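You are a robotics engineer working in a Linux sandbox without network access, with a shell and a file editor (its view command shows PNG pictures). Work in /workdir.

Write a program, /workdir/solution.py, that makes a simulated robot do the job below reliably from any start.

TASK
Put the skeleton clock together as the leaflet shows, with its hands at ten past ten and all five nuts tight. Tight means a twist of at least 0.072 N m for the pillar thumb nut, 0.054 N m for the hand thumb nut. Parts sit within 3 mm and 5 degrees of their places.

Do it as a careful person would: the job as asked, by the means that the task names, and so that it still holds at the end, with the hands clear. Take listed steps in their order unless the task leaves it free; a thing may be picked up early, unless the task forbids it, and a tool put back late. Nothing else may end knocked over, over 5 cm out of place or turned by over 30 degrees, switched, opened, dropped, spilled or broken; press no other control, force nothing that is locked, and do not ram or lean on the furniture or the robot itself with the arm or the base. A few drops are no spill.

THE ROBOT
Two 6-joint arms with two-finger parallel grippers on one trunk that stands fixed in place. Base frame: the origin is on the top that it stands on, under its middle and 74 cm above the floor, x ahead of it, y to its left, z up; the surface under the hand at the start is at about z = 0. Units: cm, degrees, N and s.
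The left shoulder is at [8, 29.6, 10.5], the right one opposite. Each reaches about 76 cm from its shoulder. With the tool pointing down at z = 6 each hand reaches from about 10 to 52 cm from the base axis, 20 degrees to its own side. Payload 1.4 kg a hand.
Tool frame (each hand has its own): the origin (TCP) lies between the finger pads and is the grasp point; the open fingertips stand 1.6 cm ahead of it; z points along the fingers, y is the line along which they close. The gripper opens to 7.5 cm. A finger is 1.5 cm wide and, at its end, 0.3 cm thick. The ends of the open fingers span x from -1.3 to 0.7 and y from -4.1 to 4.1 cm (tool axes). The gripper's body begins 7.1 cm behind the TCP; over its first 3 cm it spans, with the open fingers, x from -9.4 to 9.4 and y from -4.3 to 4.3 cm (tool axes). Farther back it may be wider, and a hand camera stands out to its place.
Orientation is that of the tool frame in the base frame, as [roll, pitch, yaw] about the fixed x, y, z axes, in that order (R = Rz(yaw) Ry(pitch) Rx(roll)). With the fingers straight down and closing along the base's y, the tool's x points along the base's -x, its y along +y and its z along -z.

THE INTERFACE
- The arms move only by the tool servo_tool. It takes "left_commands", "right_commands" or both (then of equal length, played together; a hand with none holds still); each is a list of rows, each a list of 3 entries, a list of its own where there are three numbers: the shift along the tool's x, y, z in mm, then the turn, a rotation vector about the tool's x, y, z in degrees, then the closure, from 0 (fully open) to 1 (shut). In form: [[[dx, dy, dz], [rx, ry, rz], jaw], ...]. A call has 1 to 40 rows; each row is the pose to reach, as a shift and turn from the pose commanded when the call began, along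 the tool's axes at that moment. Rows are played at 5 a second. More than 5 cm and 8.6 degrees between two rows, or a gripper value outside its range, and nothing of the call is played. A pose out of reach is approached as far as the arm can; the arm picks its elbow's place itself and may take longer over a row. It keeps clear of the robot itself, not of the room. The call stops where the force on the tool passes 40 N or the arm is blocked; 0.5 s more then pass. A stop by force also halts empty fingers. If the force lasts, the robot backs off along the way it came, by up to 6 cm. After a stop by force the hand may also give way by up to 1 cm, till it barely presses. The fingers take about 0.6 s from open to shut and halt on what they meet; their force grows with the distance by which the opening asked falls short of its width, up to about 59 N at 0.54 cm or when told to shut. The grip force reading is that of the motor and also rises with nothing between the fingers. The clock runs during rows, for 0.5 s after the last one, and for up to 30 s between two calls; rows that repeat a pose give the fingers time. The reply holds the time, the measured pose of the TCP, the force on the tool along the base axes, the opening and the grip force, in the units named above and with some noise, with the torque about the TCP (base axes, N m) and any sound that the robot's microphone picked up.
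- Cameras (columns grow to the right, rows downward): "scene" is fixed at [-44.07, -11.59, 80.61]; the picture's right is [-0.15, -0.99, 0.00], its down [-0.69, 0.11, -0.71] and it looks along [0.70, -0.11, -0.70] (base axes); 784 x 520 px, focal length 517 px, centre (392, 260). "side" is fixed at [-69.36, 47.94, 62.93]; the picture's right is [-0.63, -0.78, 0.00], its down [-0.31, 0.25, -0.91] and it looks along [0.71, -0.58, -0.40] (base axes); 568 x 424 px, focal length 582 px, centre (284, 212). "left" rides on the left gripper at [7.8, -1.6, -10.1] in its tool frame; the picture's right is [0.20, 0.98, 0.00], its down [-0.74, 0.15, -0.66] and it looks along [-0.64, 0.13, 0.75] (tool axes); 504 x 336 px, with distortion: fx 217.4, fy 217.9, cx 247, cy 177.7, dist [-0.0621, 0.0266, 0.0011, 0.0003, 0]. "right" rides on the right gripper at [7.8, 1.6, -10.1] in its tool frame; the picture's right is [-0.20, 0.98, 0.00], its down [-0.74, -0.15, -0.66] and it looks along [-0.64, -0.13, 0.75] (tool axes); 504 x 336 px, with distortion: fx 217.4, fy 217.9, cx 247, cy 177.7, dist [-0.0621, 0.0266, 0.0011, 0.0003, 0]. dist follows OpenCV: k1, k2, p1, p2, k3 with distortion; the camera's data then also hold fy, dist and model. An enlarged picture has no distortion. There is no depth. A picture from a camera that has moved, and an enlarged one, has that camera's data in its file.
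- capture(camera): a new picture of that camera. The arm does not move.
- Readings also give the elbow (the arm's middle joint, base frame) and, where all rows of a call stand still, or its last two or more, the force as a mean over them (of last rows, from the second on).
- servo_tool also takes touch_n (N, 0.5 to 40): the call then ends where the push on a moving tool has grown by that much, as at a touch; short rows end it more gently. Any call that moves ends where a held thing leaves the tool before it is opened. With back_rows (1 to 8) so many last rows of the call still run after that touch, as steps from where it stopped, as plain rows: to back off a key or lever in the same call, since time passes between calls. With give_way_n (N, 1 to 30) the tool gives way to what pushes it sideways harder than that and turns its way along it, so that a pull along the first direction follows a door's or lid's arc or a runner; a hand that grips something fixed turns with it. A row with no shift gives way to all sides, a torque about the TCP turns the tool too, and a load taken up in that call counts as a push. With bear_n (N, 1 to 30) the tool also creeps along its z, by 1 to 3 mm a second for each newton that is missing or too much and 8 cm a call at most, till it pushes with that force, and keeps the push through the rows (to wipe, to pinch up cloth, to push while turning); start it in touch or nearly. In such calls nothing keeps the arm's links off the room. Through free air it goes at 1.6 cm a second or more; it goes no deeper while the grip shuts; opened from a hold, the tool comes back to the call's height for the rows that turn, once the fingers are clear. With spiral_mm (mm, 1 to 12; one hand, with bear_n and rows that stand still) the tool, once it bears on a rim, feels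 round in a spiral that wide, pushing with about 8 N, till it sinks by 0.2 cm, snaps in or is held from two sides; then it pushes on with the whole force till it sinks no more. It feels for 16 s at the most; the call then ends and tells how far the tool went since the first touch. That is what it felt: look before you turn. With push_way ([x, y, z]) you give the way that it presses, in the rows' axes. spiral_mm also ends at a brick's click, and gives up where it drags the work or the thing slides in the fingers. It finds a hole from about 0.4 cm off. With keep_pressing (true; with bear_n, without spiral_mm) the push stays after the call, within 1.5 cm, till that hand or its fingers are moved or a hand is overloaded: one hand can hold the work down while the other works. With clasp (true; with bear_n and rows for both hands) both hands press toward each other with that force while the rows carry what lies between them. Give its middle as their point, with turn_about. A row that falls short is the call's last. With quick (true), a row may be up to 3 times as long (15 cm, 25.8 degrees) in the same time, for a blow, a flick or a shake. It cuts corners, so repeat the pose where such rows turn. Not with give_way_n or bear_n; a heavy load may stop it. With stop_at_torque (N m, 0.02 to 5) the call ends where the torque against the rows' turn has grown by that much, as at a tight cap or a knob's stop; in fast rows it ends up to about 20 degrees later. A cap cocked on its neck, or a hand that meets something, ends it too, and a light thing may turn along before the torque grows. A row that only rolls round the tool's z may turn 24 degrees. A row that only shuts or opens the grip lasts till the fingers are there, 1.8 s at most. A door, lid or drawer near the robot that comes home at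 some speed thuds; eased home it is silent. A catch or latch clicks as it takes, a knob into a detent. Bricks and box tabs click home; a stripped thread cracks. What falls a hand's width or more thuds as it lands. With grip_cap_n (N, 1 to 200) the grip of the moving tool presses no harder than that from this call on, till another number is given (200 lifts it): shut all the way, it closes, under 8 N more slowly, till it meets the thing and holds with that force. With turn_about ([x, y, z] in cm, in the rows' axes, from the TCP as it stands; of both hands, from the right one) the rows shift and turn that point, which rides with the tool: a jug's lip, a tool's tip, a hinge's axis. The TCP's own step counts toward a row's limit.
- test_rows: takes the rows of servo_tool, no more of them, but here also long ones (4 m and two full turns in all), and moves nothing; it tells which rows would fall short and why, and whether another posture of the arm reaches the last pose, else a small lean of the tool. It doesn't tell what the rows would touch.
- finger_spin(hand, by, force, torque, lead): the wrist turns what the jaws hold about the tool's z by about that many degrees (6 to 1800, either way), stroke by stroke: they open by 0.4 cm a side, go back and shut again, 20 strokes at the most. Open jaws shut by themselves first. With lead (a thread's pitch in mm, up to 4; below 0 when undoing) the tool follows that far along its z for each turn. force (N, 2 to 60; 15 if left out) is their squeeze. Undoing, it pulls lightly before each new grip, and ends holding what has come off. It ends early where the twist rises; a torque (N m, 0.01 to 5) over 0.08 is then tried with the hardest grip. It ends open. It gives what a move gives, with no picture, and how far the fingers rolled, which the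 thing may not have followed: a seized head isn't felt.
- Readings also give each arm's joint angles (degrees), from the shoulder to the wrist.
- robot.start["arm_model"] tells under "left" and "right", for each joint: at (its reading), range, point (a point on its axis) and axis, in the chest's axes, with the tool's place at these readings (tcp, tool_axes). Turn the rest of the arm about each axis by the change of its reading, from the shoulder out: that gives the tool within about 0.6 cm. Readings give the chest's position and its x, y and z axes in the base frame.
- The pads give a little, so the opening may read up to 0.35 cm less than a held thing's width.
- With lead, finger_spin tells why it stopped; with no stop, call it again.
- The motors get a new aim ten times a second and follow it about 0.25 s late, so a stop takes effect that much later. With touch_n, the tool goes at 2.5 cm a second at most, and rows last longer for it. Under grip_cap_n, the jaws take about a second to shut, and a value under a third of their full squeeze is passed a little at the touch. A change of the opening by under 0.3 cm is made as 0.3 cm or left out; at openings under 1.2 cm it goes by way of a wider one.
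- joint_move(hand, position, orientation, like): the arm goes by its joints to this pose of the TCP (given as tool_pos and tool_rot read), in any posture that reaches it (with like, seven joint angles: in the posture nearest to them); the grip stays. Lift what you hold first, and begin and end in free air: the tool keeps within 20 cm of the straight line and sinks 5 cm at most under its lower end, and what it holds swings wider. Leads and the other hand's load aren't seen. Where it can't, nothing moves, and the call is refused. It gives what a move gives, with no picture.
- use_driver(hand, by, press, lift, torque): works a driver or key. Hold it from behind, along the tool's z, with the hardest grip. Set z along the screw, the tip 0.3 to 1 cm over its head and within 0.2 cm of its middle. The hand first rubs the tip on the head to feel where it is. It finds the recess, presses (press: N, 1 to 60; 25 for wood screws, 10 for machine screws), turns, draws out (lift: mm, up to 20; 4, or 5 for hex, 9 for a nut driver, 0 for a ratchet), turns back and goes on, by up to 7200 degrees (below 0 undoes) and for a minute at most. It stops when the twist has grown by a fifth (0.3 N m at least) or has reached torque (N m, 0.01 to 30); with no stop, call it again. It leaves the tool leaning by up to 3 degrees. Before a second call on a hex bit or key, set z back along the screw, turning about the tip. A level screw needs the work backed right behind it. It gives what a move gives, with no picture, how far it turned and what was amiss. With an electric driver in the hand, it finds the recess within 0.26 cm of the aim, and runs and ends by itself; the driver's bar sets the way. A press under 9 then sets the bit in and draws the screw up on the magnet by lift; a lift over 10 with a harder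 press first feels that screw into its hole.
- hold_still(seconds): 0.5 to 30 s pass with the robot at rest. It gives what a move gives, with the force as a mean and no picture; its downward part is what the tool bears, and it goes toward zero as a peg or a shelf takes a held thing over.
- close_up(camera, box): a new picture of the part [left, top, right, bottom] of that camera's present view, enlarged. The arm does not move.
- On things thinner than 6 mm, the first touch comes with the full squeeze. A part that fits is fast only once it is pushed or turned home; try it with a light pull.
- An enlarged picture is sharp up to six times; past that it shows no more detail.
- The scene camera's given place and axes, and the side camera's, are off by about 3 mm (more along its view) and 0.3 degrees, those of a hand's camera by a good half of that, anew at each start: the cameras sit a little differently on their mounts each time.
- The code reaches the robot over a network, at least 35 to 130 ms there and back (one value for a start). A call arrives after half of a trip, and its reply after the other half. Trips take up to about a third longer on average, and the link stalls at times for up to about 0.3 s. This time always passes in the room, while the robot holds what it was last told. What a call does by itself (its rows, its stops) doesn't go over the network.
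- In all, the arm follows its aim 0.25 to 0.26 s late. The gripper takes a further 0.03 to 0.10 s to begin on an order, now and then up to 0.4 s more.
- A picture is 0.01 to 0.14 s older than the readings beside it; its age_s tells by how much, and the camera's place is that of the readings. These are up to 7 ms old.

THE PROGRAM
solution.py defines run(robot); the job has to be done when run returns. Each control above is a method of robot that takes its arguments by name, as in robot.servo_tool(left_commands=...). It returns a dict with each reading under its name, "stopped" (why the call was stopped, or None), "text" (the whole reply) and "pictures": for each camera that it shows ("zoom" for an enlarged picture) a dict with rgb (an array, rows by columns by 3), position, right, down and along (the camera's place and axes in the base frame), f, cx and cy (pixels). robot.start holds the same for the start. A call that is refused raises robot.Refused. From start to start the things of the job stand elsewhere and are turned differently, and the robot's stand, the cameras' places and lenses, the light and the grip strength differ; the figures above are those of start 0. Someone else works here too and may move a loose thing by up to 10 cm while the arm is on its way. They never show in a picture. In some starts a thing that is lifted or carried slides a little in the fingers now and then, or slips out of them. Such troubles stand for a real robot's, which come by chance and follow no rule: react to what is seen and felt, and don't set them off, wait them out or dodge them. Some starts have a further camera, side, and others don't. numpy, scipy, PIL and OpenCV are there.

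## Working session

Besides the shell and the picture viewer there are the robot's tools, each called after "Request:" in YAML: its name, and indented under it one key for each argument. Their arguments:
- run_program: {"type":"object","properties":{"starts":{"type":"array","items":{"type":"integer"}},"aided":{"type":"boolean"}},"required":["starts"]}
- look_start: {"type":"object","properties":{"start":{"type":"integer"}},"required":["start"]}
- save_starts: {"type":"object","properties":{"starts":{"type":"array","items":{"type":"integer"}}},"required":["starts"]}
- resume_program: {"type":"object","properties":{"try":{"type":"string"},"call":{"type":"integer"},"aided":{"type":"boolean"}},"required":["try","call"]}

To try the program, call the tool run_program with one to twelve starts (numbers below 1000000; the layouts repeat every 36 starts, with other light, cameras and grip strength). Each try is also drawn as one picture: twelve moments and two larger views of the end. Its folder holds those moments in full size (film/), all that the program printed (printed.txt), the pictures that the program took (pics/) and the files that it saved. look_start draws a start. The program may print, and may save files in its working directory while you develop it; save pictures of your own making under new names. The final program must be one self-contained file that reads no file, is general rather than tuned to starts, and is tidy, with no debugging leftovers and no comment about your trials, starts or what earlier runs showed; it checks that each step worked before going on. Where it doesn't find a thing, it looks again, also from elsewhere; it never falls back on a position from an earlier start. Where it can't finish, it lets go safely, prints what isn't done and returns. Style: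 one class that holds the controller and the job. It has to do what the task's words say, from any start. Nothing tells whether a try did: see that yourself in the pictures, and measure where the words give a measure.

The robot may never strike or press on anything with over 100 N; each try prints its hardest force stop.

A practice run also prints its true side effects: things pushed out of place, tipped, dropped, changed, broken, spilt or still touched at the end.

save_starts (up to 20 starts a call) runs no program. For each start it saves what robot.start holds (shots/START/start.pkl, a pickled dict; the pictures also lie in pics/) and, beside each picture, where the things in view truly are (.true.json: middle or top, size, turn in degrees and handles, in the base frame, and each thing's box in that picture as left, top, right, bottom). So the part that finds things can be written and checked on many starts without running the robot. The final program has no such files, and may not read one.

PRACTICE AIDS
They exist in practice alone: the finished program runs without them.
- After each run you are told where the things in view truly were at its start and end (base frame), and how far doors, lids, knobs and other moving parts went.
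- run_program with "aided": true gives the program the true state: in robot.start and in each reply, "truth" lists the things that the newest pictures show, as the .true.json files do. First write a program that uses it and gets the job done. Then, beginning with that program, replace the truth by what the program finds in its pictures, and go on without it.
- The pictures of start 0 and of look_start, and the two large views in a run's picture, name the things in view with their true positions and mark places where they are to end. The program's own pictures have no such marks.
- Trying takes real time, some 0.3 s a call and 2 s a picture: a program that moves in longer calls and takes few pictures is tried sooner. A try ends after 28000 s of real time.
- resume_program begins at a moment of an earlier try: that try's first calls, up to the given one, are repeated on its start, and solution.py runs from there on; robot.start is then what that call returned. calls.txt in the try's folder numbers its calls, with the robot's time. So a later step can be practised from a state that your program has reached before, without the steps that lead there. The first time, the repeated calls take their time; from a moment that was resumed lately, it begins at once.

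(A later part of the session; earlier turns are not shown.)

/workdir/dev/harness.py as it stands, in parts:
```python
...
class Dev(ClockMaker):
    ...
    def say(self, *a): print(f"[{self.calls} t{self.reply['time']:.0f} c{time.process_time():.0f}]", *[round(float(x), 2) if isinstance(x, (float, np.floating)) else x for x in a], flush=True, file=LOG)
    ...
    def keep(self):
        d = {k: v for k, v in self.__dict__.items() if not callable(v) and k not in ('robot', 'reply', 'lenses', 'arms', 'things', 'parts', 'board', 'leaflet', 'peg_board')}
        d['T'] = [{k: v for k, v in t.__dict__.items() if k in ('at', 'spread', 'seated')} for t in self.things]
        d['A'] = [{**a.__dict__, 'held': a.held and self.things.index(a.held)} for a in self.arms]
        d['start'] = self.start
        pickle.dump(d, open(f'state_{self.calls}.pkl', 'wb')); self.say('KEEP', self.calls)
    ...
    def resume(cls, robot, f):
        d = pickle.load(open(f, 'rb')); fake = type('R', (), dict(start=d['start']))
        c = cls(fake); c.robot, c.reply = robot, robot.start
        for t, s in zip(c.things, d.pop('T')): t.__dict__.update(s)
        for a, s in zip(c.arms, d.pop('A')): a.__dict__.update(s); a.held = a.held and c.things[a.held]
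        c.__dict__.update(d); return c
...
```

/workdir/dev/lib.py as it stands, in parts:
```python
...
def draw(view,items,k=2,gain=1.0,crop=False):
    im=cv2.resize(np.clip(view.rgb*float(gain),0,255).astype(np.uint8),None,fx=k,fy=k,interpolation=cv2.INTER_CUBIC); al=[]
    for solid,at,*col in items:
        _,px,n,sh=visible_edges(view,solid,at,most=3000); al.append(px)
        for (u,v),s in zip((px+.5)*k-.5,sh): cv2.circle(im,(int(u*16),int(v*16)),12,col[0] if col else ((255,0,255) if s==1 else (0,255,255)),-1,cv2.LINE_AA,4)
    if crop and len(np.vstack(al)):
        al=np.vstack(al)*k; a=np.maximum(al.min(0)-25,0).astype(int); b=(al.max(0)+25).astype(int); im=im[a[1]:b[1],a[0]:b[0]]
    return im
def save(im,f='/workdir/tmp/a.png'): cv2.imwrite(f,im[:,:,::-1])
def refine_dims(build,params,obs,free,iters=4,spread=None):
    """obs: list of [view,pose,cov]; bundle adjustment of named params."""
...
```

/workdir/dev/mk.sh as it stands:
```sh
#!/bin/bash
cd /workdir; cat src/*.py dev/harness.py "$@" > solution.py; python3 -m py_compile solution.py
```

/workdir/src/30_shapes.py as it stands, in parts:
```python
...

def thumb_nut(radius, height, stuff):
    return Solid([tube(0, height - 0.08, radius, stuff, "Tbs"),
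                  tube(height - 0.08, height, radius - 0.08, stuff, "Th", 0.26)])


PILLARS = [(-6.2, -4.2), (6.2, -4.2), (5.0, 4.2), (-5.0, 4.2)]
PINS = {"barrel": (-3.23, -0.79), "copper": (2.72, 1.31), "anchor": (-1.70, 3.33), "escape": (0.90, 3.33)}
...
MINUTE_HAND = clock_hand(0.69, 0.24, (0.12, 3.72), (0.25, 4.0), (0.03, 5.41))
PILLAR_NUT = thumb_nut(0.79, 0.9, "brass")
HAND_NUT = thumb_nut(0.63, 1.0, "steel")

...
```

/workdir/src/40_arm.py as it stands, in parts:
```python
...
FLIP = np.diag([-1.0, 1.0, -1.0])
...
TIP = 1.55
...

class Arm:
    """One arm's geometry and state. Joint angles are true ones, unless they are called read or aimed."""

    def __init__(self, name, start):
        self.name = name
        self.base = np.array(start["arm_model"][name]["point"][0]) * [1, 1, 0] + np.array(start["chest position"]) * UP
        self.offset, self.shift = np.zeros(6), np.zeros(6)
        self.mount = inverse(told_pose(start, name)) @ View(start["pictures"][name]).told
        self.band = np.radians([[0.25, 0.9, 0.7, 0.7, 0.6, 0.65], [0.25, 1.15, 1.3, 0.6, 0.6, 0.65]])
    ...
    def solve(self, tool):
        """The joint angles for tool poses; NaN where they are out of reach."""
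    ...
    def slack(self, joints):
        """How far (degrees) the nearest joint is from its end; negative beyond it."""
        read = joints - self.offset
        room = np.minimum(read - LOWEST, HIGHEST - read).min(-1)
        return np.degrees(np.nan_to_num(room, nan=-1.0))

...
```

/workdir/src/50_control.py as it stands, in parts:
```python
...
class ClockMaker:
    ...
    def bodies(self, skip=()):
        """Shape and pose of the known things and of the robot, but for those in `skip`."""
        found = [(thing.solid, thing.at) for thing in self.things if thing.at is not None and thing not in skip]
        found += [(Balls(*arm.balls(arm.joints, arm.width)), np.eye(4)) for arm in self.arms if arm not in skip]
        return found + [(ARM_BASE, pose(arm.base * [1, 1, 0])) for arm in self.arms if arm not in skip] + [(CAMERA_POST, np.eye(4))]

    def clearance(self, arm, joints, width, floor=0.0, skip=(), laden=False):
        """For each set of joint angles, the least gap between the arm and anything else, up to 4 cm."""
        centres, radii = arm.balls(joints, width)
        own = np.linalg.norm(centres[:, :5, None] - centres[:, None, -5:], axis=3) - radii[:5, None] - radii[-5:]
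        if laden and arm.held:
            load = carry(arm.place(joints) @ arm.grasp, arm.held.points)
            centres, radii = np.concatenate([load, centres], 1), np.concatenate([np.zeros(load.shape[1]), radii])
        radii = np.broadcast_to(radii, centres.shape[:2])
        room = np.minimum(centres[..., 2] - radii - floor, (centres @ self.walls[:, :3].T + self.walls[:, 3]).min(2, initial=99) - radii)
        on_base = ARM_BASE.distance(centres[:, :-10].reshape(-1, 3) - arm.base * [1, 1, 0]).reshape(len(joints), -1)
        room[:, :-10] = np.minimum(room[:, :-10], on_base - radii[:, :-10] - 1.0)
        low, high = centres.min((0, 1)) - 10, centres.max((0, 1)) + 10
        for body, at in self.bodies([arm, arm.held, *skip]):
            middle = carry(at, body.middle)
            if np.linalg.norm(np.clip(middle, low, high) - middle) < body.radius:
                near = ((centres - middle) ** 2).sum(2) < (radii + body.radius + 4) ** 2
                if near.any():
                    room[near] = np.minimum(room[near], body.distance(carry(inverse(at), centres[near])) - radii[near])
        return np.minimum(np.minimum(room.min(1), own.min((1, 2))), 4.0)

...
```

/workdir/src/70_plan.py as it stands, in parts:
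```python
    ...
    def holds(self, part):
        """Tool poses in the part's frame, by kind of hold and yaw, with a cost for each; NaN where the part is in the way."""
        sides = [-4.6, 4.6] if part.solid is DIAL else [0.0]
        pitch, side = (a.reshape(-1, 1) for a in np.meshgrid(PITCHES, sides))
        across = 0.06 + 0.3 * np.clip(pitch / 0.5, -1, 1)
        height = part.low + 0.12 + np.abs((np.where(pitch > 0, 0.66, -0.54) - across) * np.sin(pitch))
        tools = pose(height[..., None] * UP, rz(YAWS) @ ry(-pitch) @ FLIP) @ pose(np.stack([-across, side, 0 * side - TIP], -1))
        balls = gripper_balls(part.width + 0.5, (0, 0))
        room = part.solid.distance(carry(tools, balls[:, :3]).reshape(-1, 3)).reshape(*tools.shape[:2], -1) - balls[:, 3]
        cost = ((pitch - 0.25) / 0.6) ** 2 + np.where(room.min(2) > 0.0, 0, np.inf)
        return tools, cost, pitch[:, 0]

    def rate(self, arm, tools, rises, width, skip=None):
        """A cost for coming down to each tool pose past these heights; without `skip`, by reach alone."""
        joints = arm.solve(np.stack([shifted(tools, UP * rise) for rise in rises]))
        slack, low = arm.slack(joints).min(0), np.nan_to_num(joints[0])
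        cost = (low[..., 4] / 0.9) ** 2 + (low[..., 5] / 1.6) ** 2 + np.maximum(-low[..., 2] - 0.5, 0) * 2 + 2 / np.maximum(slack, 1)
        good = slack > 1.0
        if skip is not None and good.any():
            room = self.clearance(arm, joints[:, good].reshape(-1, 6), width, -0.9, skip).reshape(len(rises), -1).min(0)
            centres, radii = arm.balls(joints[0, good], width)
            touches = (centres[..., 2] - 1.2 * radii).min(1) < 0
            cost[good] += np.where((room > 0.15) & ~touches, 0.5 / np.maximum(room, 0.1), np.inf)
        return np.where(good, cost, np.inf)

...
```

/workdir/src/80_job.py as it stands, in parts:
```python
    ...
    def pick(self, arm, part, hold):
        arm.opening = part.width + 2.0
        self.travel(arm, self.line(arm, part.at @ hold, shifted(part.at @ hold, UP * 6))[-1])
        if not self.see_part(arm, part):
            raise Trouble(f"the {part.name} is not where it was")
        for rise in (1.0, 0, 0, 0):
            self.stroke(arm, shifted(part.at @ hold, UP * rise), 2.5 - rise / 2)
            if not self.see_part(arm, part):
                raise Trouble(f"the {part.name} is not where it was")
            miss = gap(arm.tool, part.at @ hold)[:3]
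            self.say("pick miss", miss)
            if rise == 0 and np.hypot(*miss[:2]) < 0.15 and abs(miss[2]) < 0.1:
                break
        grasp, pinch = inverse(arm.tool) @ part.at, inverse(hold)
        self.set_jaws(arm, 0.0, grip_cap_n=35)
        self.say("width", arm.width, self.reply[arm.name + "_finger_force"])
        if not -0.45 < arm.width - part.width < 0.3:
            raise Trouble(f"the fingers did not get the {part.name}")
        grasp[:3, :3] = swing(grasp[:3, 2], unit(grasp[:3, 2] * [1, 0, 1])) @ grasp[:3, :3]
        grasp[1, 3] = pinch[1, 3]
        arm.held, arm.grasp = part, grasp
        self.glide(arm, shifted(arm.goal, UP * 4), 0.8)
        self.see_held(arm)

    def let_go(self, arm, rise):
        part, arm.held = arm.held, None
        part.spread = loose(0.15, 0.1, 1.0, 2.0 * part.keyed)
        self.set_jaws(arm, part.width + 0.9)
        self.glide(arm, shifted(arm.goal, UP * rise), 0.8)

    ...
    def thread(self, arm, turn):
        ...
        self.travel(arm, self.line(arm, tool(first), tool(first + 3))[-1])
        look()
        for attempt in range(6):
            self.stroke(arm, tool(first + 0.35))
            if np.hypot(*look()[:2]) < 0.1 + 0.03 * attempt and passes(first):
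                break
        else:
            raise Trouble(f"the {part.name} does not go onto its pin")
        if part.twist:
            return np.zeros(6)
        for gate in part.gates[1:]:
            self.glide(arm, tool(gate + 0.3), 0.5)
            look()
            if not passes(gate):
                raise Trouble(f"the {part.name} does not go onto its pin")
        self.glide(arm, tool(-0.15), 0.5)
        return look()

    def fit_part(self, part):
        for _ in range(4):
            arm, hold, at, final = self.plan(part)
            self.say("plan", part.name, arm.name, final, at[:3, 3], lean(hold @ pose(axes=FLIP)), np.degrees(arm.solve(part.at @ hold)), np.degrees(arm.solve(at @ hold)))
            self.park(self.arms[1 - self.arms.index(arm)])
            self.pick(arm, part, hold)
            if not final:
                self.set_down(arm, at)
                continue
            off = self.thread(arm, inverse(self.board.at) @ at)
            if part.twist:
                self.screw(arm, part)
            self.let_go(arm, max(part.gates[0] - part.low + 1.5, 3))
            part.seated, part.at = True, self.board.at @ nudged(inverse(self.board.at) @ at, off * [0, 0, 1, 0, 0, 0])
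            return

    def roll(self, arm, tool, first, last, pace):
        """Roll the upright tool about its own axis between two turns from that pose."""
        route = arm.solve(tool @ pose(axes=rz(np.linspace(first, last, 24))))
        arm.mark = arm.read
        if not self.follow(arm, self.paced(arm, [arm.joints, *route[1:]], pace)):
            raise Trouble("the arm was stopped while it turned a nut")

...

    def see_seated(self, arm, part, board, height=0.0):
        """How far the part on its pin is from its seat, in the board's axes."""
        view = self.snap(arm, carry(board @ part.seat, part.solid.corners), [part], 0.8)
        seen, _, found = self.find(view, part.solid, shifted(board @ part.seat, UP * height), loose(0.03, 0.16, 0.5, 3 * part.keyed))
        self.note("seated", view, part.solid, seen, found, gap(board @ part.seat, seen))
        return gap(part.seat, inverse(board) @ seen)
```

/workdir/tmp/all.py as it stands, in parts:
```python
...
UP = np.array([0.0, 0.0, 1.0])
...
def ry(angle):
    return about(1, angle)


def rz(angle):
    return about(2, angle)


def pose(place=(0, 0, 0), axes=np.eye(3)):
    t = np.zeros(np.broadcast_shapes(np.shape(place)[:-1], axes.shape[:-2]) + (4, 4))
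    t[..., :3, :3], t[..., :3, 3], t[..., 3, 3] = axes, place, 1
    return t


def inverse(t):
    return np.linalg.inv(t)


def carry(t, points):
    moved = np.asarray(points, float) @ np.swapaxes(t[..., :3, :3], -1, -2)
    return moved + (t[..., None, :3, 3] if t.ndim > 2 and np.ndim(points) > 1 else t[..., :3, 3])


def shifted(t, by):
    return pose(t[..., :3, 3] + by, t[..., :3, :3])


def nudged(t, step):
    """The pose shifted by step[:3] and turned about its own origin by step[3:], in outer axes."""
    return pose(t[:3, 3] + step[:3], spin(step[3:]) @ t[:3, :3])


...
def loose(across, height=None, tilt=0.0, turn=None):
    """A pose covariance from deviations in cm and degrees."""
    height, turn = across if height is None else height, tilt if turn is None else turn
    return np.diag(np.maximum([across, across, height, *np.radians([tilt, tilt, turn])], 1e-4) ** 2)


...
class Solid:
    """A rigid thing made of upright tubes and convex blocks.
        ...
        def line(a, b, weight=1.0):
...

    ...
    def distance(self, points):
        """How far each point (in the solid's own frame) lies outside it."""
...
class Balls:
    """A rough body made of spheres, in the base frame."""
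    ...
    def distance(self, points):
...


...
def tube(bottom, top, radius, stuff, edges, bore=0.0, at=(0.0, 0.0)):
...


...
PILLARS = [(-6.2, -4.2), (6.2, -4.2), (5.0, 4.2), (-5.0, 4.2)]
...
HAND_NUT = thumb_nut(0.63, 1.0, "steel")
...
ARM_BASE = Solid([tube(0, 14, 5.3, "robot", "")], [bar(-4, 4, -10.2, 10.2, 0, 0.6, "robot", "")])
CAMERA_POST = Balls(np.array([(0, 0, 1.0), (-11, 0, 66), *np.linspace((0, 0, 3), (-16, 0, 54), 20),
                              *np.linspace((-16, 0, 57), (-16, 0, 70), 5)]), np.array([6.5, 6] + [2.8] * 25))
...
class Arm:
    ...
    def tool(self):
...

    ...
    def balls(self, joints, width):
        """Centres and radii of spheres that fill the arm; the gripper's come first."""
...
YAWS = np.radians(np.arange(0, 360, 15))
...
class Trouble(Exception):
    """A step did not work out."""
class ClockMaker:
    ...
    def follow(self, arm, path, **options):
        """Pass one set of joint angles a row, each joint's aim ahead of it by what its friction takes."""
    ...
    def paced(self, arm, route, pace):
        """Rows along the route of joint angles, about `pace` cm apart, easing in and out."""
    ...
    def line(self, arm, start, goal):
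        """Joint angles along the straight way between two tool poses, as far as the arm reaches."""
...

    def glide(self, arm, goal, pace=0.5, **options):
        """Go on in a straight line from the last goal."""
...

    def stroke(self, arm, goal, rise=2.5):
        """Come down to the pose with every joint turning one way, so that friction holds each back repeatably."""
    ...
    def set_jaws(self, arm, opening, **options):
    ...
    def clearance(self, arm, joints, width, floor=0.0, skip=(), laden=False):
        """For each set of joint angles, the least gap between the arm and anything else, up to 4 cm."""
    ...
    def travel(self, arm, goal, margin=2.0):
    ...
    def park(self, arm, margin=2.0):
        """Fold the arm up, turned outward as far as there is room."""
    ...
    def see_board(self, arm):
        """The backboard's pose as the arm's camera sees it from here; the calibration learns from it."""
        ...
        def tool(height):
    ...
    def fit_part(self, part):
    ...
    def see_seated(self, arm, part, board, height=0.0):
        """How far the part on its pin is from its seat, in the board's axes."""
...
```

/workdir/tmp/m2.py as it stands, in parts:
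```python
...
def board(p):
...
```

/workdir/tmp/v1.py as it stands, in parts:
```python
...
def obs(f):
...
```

View /workdir/tmp/a.png

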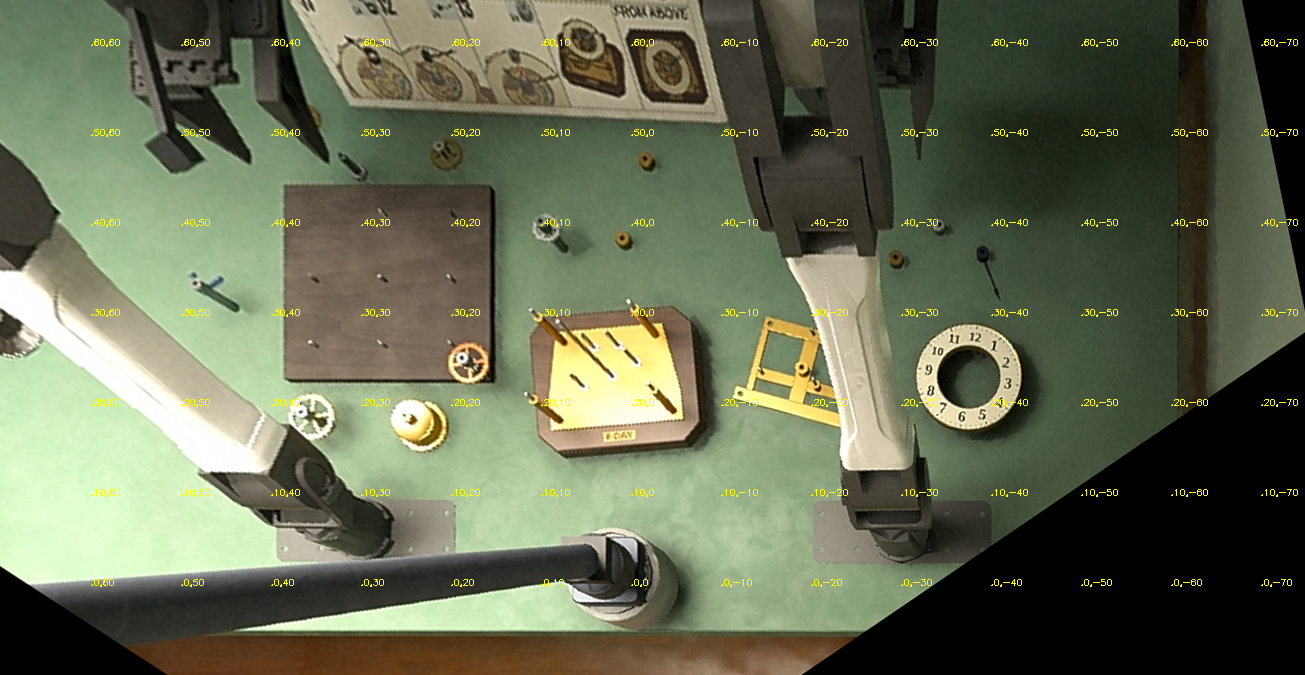

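```bash
cd /workdir; sed -i 's/width, -0.9, skip).reshape/width, -0.9, skip + self.arms).reshape/' src/70_plan.py
python3 - <<'E'
s=open('/workdir/src/50_control.py').read()
s=s.replace('''        found += [(Balls(*arm.balls(arm.joints, arm.width)), np.eye(4)) for arm in self.arms if arm not in skip]
        return found + [(ARM_BASE, pose(arm.base * [1, 1, 0])) for arm in self.arms if arm not in skip] + [(CAMERA_POST, np.eye(4))]''','''        found += [(Balls(*arm.balls(arm.joints, arm.width)), np.eye(4)) for arm in self.arms if arm not in skip]
        return found + [(ARM_BASE, pose(arm.base * [1, 1, 0])) for arm in self.arms] + [(CAMERA_POST, np.eye(4))]''')
s=s.replace('''        on_base = ARM_BASE.distance(centres[:, :-10].reshape(-1, 3) - arm.base * [1, 1, 0]).reshape(len(joints), -1)
        room[:, :-10] = np.minimum(room[:, :-10], on_base - radii[:, :-10] - 1.0)
''','')
s=s.replace('''< (radii + body.radius + 4) ** 2
''','''< (radii + body.radius + 4) ** 2
                near[:, -10:] &= body is not ARM_BASE
''')
s=s.replace("        if near.any():\n                    room[near] = np.minimum(room[near], body.distance(carry(inverse(at), centres[near])) - radii[near])","        if near.any():\n                    room[near] = np.minimum(room[near], body.distance(carry(inverse(at), centres[near])) - radii[near] - (body is ARM_BASE))")
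open('/workdir/src/50_control.py','w').write(s)
E
cat > dev/p2.py <<'E'
@guard
def run(robot):
    c=Dev.resume(robot,'/workdir/runs/025_start4/state_431.pkl')
    c.fit_part(c.parts[15]); c.keep()
    n=c.parts[16]; n.at=pose((40.3,-35,0)); n.spread=loose(.7,.1,.5,0)
    ss=c.see_seated
    def see(arm,part,board,height=0):
        c.say('hands',[ss(arm,p,board)[5]*57.3 for p in c.parts[14:16]]); return ss(arm,part,board,height)
    c.see_seated=see
    c.fit_part(n); c.keep()
    arm=min(c.arms,key=lambda a:np.linalg.norm(a.tool[:3,3]-c.board.at[:3,3]))
    b=c.see_board(arm)
    c.say(c.see_seated(arm,n,b))
E
dev/mk.sh dev/p2.py
```

```text
(no output)
```

Request:
resume_program:
  try: "025_start4"
  call: 431
  aided: true

```text
start 4: the program ran to its end; ended at 659 s after 33 calls; force stops 0; side effects: sc hand nut is still touched; picture: runs/027_start4/film.png
truly, at the start (base frame, cm): clock backboard middle [22.0, 1.1, 6.3], turned -85.0 degrees; mainspring barrel middle [17.6, 23.5, 1.4], turned 2.0 degrees; large clock wheel middle [17.7, 34.1, 1.8], turned 136.0 degrees; copper clock wheel middle [22.8, 15.9, 2.9], turned -172.0 degrees; escape wheel middle [37.6, 7.9, 2.2], turned 157.0 degrees; clock anchor middle [31.4, 44.6, 2.2], turned -6.0 degrees; clock front plate middle [23.8, -19.0, 1.2], turned -105.0 degrees; cannon pinion middle [45.9, 30.6, 1.4], turned -44.0 degrees; minute wheel middle [48.1, 21.0, 0.7], turned -175.0 degrees; hour wheel middle [51.8, 36.9, 1.1], turned -134.0 degrees; clock dial middle [22.1, -37.6, 1.3], turned -99.0 degrees; hour hand middle [51.5, -23.2, 0.4], turned 25.0 degrees; minute hand middle [34.7, -39.8, 0.4], turned 111.0 degrees; pillar thumb nut middle [38.2, 1.0, 0.5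], turned 172.0 degrees; pillar thumb nut middle [47.0, -1.6, 0.5], turned -151.0 degrees; pillar thumb nut middle [36.2, -29.4, 0.5], turned -34.0 degrees
truly, at the end (base frame, cm): clock backboard middle [22.0, 1.1, 6.3], turned -85.0 degrees; mainspring barrel middle [20.9, 4.3, 4.0], turned -86.0 degrees; large clock wheel middle [22.0, 1.1, 4.4], turned 16.0 degrees; copper clock wheel middle [23.6, -1.5, 4.5], turned 149.0 degrees; escape wheel middle [25.4, 0.5, 4.8], turned 155.0 degrees; clock anchor middle [25.2, 2.6, 4.8], turned -84.0 degrees; clock front plate middle [22.0, 1.1, 8.3], turned -85.0 degrees; cannon pinion middle [22.0, 1.1, 9.7], turned -100.0 degrees; minute wheel middle [20.8, -1.0, 9.0], turned 101.0 degrees; hour wheel middle [22.0, 1.1, 9.8], turned 110.0 degrees; clock dial middle [21.9, 1.1, 8.7], turned -85.0 degrees; hour hand middle [22.8, 2.4, 10.5], turned -31.0 degrees; minute hand middle [23.3, -0.9, 11.3], turned -147.0 degrees; pillar thumb nut middle [38.2, 1.0, 0.5], turned 172.0 degrees; pillar thumb nut middle [47.0, -1.6, 0.5], turned -151.0 degrees; pillar thumb nut middle [36.2, -29.4, 0.5], turned -34.0 degrees
FAILED Trouble('the fingers did not get the hand nut') ['run:1330', 'fit_part:1191', 'pick:1111']
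```

```bash
cd /workdir; grep -v "see board" runs/027_start4/log.txt | grep -v "see held" | cut -c1-150 | tail -22 | head -16; cat >> tmp/v1.py <<'E'
E
python3 - <<'E'
exec(open('/workdir/tmp/v1.py').read().split("if __name__")[0])
fs=sorted(glob.glob('runs/027_start4/o/*.pkl'))[-3:]
save(np.hstack([cv2.resize(draw(v,[(HAND_NUT,d['at'])],k=2,gain=1.5),(600,400)) for v,d in map(obs,fs)]))
E
```

```text
[455 t639 c3] off [-0.02 -0.05  0.01  0.13  0.64  0.04] [1.8, 2.9, 0.7]
[457 t643 c3] KEEP 457
[457 t643 c5] plan hand nut right False [12.  0.  0.] 16.0 [ -8.18  15.05  21.68 -52.62  -1.87  -6.55] [ 78.48   6.81  31.68 -54.19   3.16  11.08]
[459 t650 c5]   see hand nut 0.65 [-0.71 -0.23  0.16 -0.33 -0.11 -0.02]
[461 t654 c5]   see hand nut 0.53 [-0.15  0.39 -0.09 -0.25 -0.04  0.33]
[461 t654 c5] pick miss [ 0.02  0.32 -0.78]
[463 t657 c5]   see hand nut 0.55 [-0.07  0.02 -0.02 -0.39  0.09  0.04]
[463 t657 c5] pick miss [-0.01 -0.01  0.01]
[464 t660 c5] width 0.0 19.6
Traceback (most recent call last):
  File "solution.py", line 1269, in run
    try: f(robot); print('done')
         ~^^^^^^^
  File "solution.py", line 1330, in run
    c.fit_part(n); c.keep()
    ~~~~~~~~~~^^^
```

View /workdir/tmp/a.png

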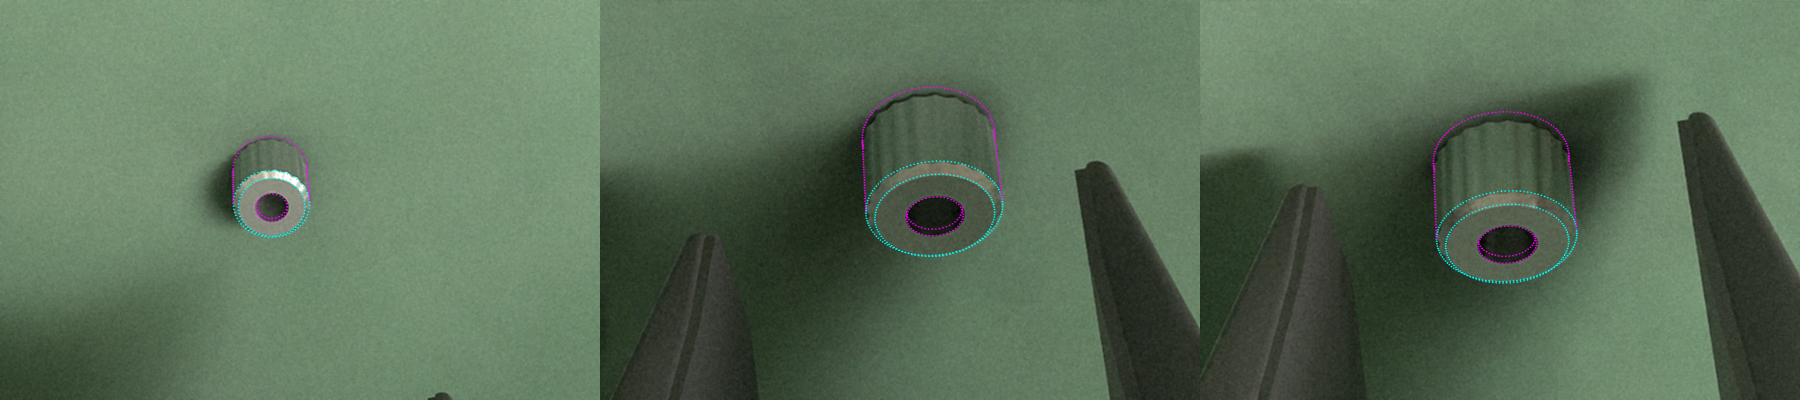

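```bash
cd /workdir; ls runs/027_start4 runs/027_start4/film; tail -4 runs/027_start4/calls.txt | cut -c1-400; python3 -c "
import cv2
im=cv2.imread('runs/027_start4/film.png'); cv2.imwrite('tmp/a.png',im[600:,640:])"
```

```text
runs/027_start4:
calls.txt
film
film.png
log.txt
o
pics
printed.txt
solution.py
state_457.pkl

runs/027_start4/film:
00_359s.png
01_380s.png
02_401s.png
03_422s.png
04_445s.png
05_469s.png
06_521s.png
07_549s.png
08_579s.png
09_610s.png
10_643s.png
11_659s.png
461 653.6 s close_up
462 657.1 s servo_tool
463 657.1 s close_up
464 659.5 s servo_tool
```

View /workdir/tmp/a.png

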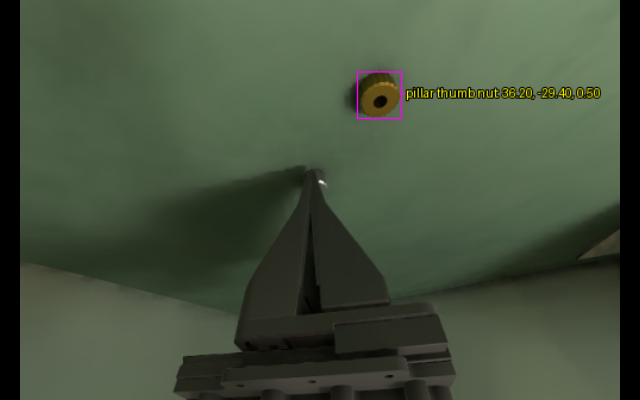

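```bash
cd /workdir; cat > tmp/r1.py <<'E'
exec(open('/workdir/tmp/v1.py').read().split("if __name__")[0])
def nut(p): return Solid([tube(p['b'],p['h']-p['c'],p['r'],'brass','TBs'),tube(p['h']-p['c'],p['h'],p['t'],'brass','th',p['o'])])
O=[]; last=None
for f in sorted(glob.glob('runs/026_start4/o/*.pkl')):
    v,d=obs(f)
    if d['name']=='board': last=(v,d)
    if d['name']=='seated':
        B=d['frame']@inverse(last[1]['frame'])@last[1]['at']; m=B@pose((*PILLARS[0],carry(inverse(B),d['at'][:3,3])[2])); O.append([v,d['at'],loose(.02,.3,.5,0),m])
    if d['name'].startswith('pillar nut'): O.append([v,d['at'],loose(.5,.5,1,0)])
p=refine_dims(nut,dict(b=.08,h=.9,c=.1,r=.79,t=.7,o=.26),O,['b','c','r','t','o'],6)
ims=[cv2.resize(draw(o[0],[(nut(p),o[1])],k=3,gain=1.3,crop=True),(400,400)) for o in (O[1],O[6],O[13],O[16])]
print([ (carry(inverse(o[3]),o[1][:3,3])).round(2).tolist() for o in O if len(o)>3])
O=[[v,d['at'],loose(.5,.5,1,0)] for v,d in map(obs,sorted(glob.glob('runs/027_start4/o/*.pkl'))[-3:])]
p=refine_dims(nut,dict(b=.1,h=1,c=.1,r=.64,t=.55,o=p['o']),O,['b','c','r','t'],6)
print([o[1][:3,3] for o in O])
save(np.vstack([np.hstack(ims),np.hstack([cv2.resize(draw(o[0],[(nut(p),o[1])],k=3,gain=1.6,crop=True),(400,400)) for o in O+O[-1:]])]))
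E
python3 tmp/r1.py
```

```text
it 0 score 0.675 max step 0.029
it 1 score 0.742 max step 0.013
it 2 score 0.748 max step 0.019
it 3 score 0.752 max step 0.01
it 4 score 0.758 max step 0.013
it 5 score 0.766 max step 0.021
b=0.042, c=0.020, r=0.805, t=0.722, o=0.283
[[0.02, -0.0, 0.0], [0.01, 0.0, -0.05], [0.02, -0.0, -0.0], [0.01, -0.0, -0.06], [0.02, 0.0, -0.02], [-0.0, 0.01, -0.07], [0.01, 0.0, -0.03], [-0.02, 0.01, -0.1], [0.0, 0.0, -0.05], [-0.0, 0.0, -0.01], [0.02, 0.02, 0.04]]
it 0 score 0.633 max step 0.049
it 1 score 0.673 max step 0.018
it 2 score 0.682 max step 0.02
it 3 score 0.692 max step 0.021
it 4 score 0.722 max step 0.017
it 5 score 0.744 max step 0.001
b=0.028(±0.02), c=0.004, r=0.670, t=0.578
[array([ 40.059, -35.48 ,  -0.603]), array([ 40.068, -35.111,  -0.548]), array([ 40.017, -35.119,  -0.517])]
```

View /workdir/tmp/a.png

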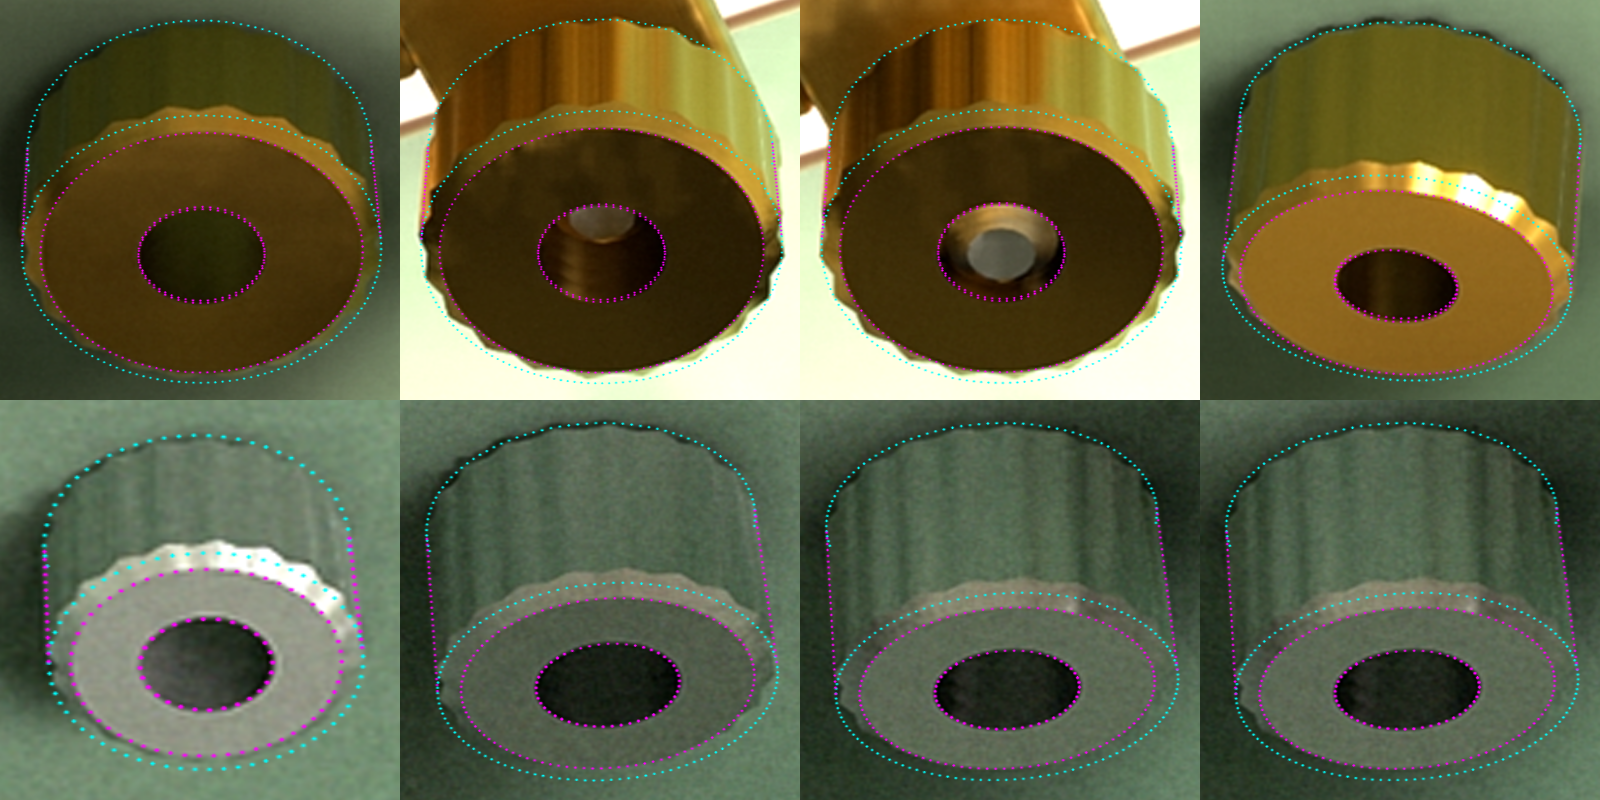

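```bash
cd /workdir; python3 - <<'E'
s=open('/workdir/src/30_shapes.py').read()
a=s.index('def thumb_nut'); b=s.index('PILLARS =')
s=s[:a]+'''def thumb_nut(radius, height, stuff):
    return Solid([tube(0.07, height - 0.08, radius - 0.015, stuff, "TBs"), tube(0, height, radius - 0.08, stuff, "th", 0.28)])


'''+s[b:]
s=s.replace('thumb_nut(0.79, 0.9','thumb_nut(0.8, 0.9').replace('thumb_nut(0.63, 1.0','thumb_nut(0.65, 1.0')
open('/workdir/src/30_shapes.py','w').write(s)

s=open('/workdir/src/70_plan.py').read()
s=s.replace('''        across = 0.06 + 0.3 * np.clip(pitch / 0.5, -1, 1)
        height = part.low + 0.12 + np.abs((np.where(pitch > 0, 0.66, -0.54) - across) * np.sin(pitch))
        tools = pose(height[..., None] * UP, rz(YAWS) @ ry(-pitch) @ FLIP) @ pose(np.stack([-across, side, 0 * side - TIP], -1))
''','''        tools = pinch(part.low + 0.12, pitch, YAWS, side)
''')
s=s.replace('''        if part.twist:
            seats = [np.where(pitch[:, None] == 0, np.max([np.roll(s, k, 1) for k in (-2, -1, 0, 1, 2)], 0), np.inf) for s in seats]
''','')
open('/workdir/src/70_plan.py','w').write(s)

s=open('/workdir/src/40_arm.py').read()
s=s.replace('''class Arm:''','''def pinch(low, pitch, yaw, side=0.0):
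    """Tool poses that take hold of an upright axis, with the lowest corner of the fingertips at that height."""
    across = 0.06 + 0.3 * np.clip(pitch / 0.5, -1, 1)
    height = low + np.abs((np.where(pitch > 0, 0.66, -0.54) - across) * np.sin(pitch))
    tips = pose(np.multiply.outer(height, UP), rz(yaw) @ ry(-pitch) @ FLIP)
    return tips @ pose(np.stack(np.broadcast_arrays(-across, side, -TIP), -1))


class Arm:''')
open('/workdir/src/40_arm.py','w').write(s)

s=open('/workdir/src/80_job.py').read()
s=s.replace("pinch = inverse(arm.tool) @ part.at, inverse(hold)","meant = inverse(arm.tool) @ part.at, inverse(hold)").replace("pinch[1, 3]","meant[1, 3]")
s=s.replace('''            if part.twist:
                self.screw(arm, part)
            self.let_go(arm, max(part.gates[0] - part.low + 1.5, 3))
            part.seated, part.at = True, self.board.at @ nudged(inverse(self.board.at) @ at, off * [0, 0, 1, 0, 0, 0])
''','''            self.let_go(arm, max(part.gates[0] - part.low + 1.5, 3))
            part.seated, part.at = True, self.board.at @ nudged(inverse(self.board.at) @ at, off * [0, 0, 1, 0, 0, 0])
            if part.twist:
                self.screw(part)
''')
a=s.index('    def roll(self'); b=s.index('    def see_seated')
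s=s[:a]+'''    def sweep(self, nut):
        """The arm, the tool's pitch and the widest range of yaws with which to turn the nut."""
        yaws, seat, options = np.radians(np.arange(0, 720, 5)), self.board.at @ nut.seat, []
        for arm in self.arms:
            for pitch in np.radians([0, 6, 12, 20, 30]):
                joints = arm.solve(seat @ pinch(0.3, pitch, yaws))
                free = (arm.slack(joints) > 2.5) & (arm.slack(arm.solve(seat @ pinch(1.3, pitch, yaws))) > 0)
                if free.any():
                    free[free] = self.clearance(arm, joints[free], nut.width + 1.4, skip=[nut, *self.arms]) > 0.1
                runs = np.flatnonzero(np.diff([0, *free, 0])).reshape(-1, 2)
                for start, end in runs:
                    busy = np.linalg.norm(arm.tool[:3, 3] - seat[:3, 3]) < 10
                    options.append((yaws[end - 1] - yaws[start] - 3 * pitch + busy, arm, pitch, yaws[end - 1], yaws[start]))
        if not options or max(o[3] - o[4] for o in options) < 0.6:
            raise Trouble(f"no room to turn the {nut.name}")
        return max((o for o in options if o[3] - o[4] >= 0.6), key=lambda o: o[0])[1:]

    def twist(self, arm):
        """The torque against a roll, beyond friction: by the wrist's lag and by the reading, whichever is less."""
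        lag = np.degrees(arm.read - arm.aim)[5]
        return min(0.115 * (lag - 0.65), self.reply[arm.name + "_moment"][2] - 0.02)

    def screw(self, nut):
        """Run the nut down with a light grip that slips when it is home, then tighten it by feel."""
        arm, pitch, first, last = self.sweep(nut)
        self.say("span", arm.name, np.degrees([pitch, first, last]))
        self.park(self.arms[1 - self.arms.index(arm)])
        board = self.board.at

        def tool(yaw):
            return board @ nut.seat @ pinch(0.3, pitch, yaw)

        def roll(start, end, pace):
            arm.mark = arm.read
            if not self.follow(arm, self.paced(arm, [arm.joints, *arm.solve(tool(np.linspace(start, end, 24)[1:]))], pace)):
                raise Trouble("the arm was stopped while it turned a nut")

        yaw = (first + last) / 2
        arm.opening = nut.width + 1.4
        self.travel(arm, self.line(arm, tool(yaw), shifted(tool(yaw), UP * 3))[-1], 1.0)
        board = self.see_board(arm)
        self.stroke(arm, tool(yaw), 2.0)
        left = 2 * np.pi * 1.2
        for _ in range(int(np.radians(3600) / (first - last))):
            self.set_jaws(arm, nut.width + 1.4)
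            roll(yaw, first, 3.8)
            board = self.see_board(arm)
            height = self.see_seated(arm, nut, board, 0.3)[2]
            if left < 0:
                roll(first, first - 0.1, 2.0)
                self.set_jaws(arm, 0.0, grip_cap_n=35)
                for yaw in np.arange(first - 0.17, max(last, first - 1.2), -0.07):
                    roll(yaw + 0.07, yaw, 2.0)
                    self.say("twist", self.twist(arm), np.degrees(arm.read - arm.aim)[5], self.reply[arm.name + "_moment"][2])
                    if self.twist(arm) > 1.4 * nut.twist + 0.02:
                        self.set_jaws(arm, nut.width + 1.4)
                        self.glide(arm, shifted(arm.goal, UP * 3), 0.8)
                        return
                self.set_jaws(arm, nut.width + 1.4)
                roll(yaw, first, 3.8)
            self.set_jaws(arm, 0.0, grip_cap_n=8)
            roll(first, last, 3.5)
            self.say("stroke", height, self.twist(arm))
            yaw, left = last, left - (first - last) * (height < 0.1)
        raise Trouble(f"the {nut.name} does not get tight")

'''+s[b:]
open('/workdir/src/80_job.py','w').write(s)
E
sed -i 's/025_start4\/state_431/027_start4\/state_457/; /c.fit_part(c.parts\[15\])/d' dev/p2.py; dev/mk.sh dev/p2.py
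```

```text
(no output)
```

Request:
resume_program:
  try: "027_start4"
  call: 457
  aided: true

```text
start 4: the program ran to its end; ended at 920 s after 145 calls; force stops 0; side effects: none; picture: runs/028_start4/film.png
truly, at the start (base frame, cm): clock backboard middle [22.0, 1.1, 6.3], turned -85.0 degrees; mainspring barrel middle [17.6, 23.5, 1.4], turned 2.0 degrees; large clock wheel middle [17.7, 34.1, 1.8], turned 136.0 degrees; copper clock wheel middle [22.8, 15.9, 2.9], turned -172.0 degrees; escape wheel middle [37.6, 7.9, 2.2], turned 157.0 degrees; clock anchor middle [31.4, 44.6, 2.2], turned -6.0 degrees; clock front plate middle [23.8, -19.0, 1.2], turned -105.0 degrees; cannon pinion middle [45.9, 30.6, 1.4], turned -44.0 degrees; minute wheel middle [48.1, 21.0, 0.7], turned -175.0 degrees; hour wheel middle [51.8, 36.9, 1.1], turned -134.0 degrees; clock dial middle [22.1, -37.6, 1.3], turned -99.0 degrees; hour hand middle [51.5, -23.2, 0.4], turned 25.0 degrees; minute hand middle [34.7, -39.8, 0.4], turned 111.0 degrees; pillar thumb nut middle [38.2, 1.0, 0.5], turned 172.0 degrees; pillar thumb nut middle [47.0, -1.6, 0.5], turned -151.0 degrees; pillar thumb nut middle [36.2, -29.4, 0.5], turned -34.0 degrees
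truly, at the end (base frame, cm): clock backboard middle [22.0, 1.1, 6.3], turned -85.0 degrees; mainspring barrel middle [20.9, 4.3, 4.0], turned -86.0 degrees; large clock wheel middle [22.0, 1.1, 4.4], turned 16.0 degrees; copper clock wheel middle [23.6, -1.5, 4.5], turned 149.0 degrees; escape wheel middle [25.4, 0.5, 4.8], turned 155.0 degrees; clock anchor middle [25.2, 2.6, 4.8], turned -84.0 degrees; clock front plate middle [22.0, 1.1, 8.3], turned -85.0 degrees; minute wheel middle [20.8, -1.0, 9.0], turned 101.0 degrees; hour wheel middle [22.0, 1.1, 9.8], turned 110.0 degrees; clock dial middle [21.9, 1.1, 8.7], turned -85.0 degrees; hour hand middle [22.7, 2.4, 10.5], turned -31.0 degrees; minute hand middle [23.3, -0.9, 11.2], turned -147.0 degrees; pillar thumb nut middle [38.2, 1.0, 0.5], turned 172.0 degrees; pillar thumb nut middle [47.0, -1.6, 0.5], turned -151.0 degrees; pillar thumb nut middle [36.2, -29.4, 0.5], turned -34.0 degrees; pillar thumb nut middle [46.9, -13.6, 0.5], turned -14.0 degrees
done
```

```bash
cd /workdir; grep -v "see board" runs/028_start4/log.txt | grep -v "see held" | grep -v "see seated" | cut -c1-170 | sed 's/np.float64//g'; python3 - <<'E'
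exec(open('/workdir/tmp/v1.py').read().split("if __name__")[0])
fs=sorted(glob.glob('runs/028_start4/o/*.jpg'))[-4:]
save(np.vstack([np.hstack([cv2.imread(f)[:,:,::-1] for f in fs[i:i+2]]) for i in (0,2)]))
E
```

```text
[457 t643 c1] plan hand nut right True [23.29  0.79 11.77] 16.0 [ -8.18  15.05  21.68 -52.62  -1.87  -6.55] [ 60.6   12.22  -2.16 -25.95   1.03   3.39]
[459 t648 c1]   see hand nut 0.67 [-0.47 -0.35 -0.25  0.14  0.77 -0.03]
[461 t652 c1]   see hand nut 0.6 [ 0.    0.34 -0.09  0.37  0.05  0.3 ]
[461 t652 c1] pick miss [ 0.18  0.29 -0.78]
[463 t656 c1]   see hand nut 0.71 [-0.02  0.04  0.01  0.06  0.11  0.03]
[463 t656 c1] pick miss [ 0.01  0.05 -0.  ]
[464 t658 c1] width 1.13 33.4
[469 t665 c2] off [-0.08  0.21  3.99  0.47  0.58 -0.38] [-1.2, -2.6, -1.5]
[472 t669 c2] off [ 0.1   0.03  1.4  -0.1   0.35  0.16] [1.1, 1.9, 1.4]
[475 t672 c2] off [-0.08 -0.03  1.36  0.02 -0.22 -0.2 ] [1.0, 3.8, 1.1]
[478 t674 c2] off [ 0.06 -0.04  0.75  0.58  0.08  0.11] [1.8, 1.6, 2.7]
[482 t680 c2] off [ 0.08 -0.01  0.58 -0.13  0.12  0.24] [0.7, 1.7, 2.5]
[484 t684 c3] span right [  6. 250.  45.]
[492 t694 c3] hands [(-0.9471576933460452), (0.0010072348945260115)]
[495 t704 c3] stroke 0.56 0.01
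[500 t711 c4] hands [(-1.1357753418347203), (-0.13558479694475026)]
[503 t721 c4] stroke 0.44 0.02
[508 t728 c4] hands [(-1.1075005781662157), (-0.36084191216066797)]
[511 t738 c4] stroke 0.37 0.01
[516 t746 c5] hands [(-1.1123715431673247), (-0.3941348135875385)]
[519 t756 c5] stroke 0.33 0.01
[524 t764 c5] hands [(-1.1303650721751324), (-0.6435617992474828)]
[527 t774 c5] stroke 0.28 0.0
[532 t781 c6] hands [(-1.0614758401235647), (-0.5437995548312523)]
[535 t791 c6] stroke 0.24 0.01
[540 t799 c6] hands [(-1.1688399218755017), (-0.6452076935986117)]
[543 t808 c6] stroke 0.19 0.02
[548 t816 c7] hands [(-1.1686468039184592), (-0.6524855892431087)]
[551 t826 c7] stroke 0.16 0.01
[556 t834 c7] hands [(-1.1399112430729998), (-0.6758401852880277)]
[559 t844 c7] stroke 0.1 0.0
[564 t851 c8] hands [(-1.114009897313574), (-0.6557673807537511)]
[567 t861 c8] stroke 0.06 0.0
[572 t869 c8] hands [(-1.1670165573151712), (0.06292884392195192)]
[575 t878 c8] stroke 0.03 0.01
[580 t886 c9] hands [(-1.1123490332298038), (-0.6720716422583236)]
[583 t896 c9] stroke -0.02 0.01
[588 t904 c9] hands [(-1.1258232713921024), (-0.6213264325533143)]
[592 t910 c9] twist 0.01 0.7 0.09
[593 t911 c9] twist 0.09 1.47 0.15
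[594 t913 c9] twist 0.04 1.0 0.14
[595 t915 c9] twist 0.08 1.31 0.2
[596 t916 c10] twist 0.11 1.61 0.16
[598 t919 c10] KEEP 598
[601 t919 c10] hands [(-0.8011578270461757), (-1.6705574212917864)]
[602 t919 c10] [-0.01  0.07  0.01 -0.01  0.   -0.  ]
```

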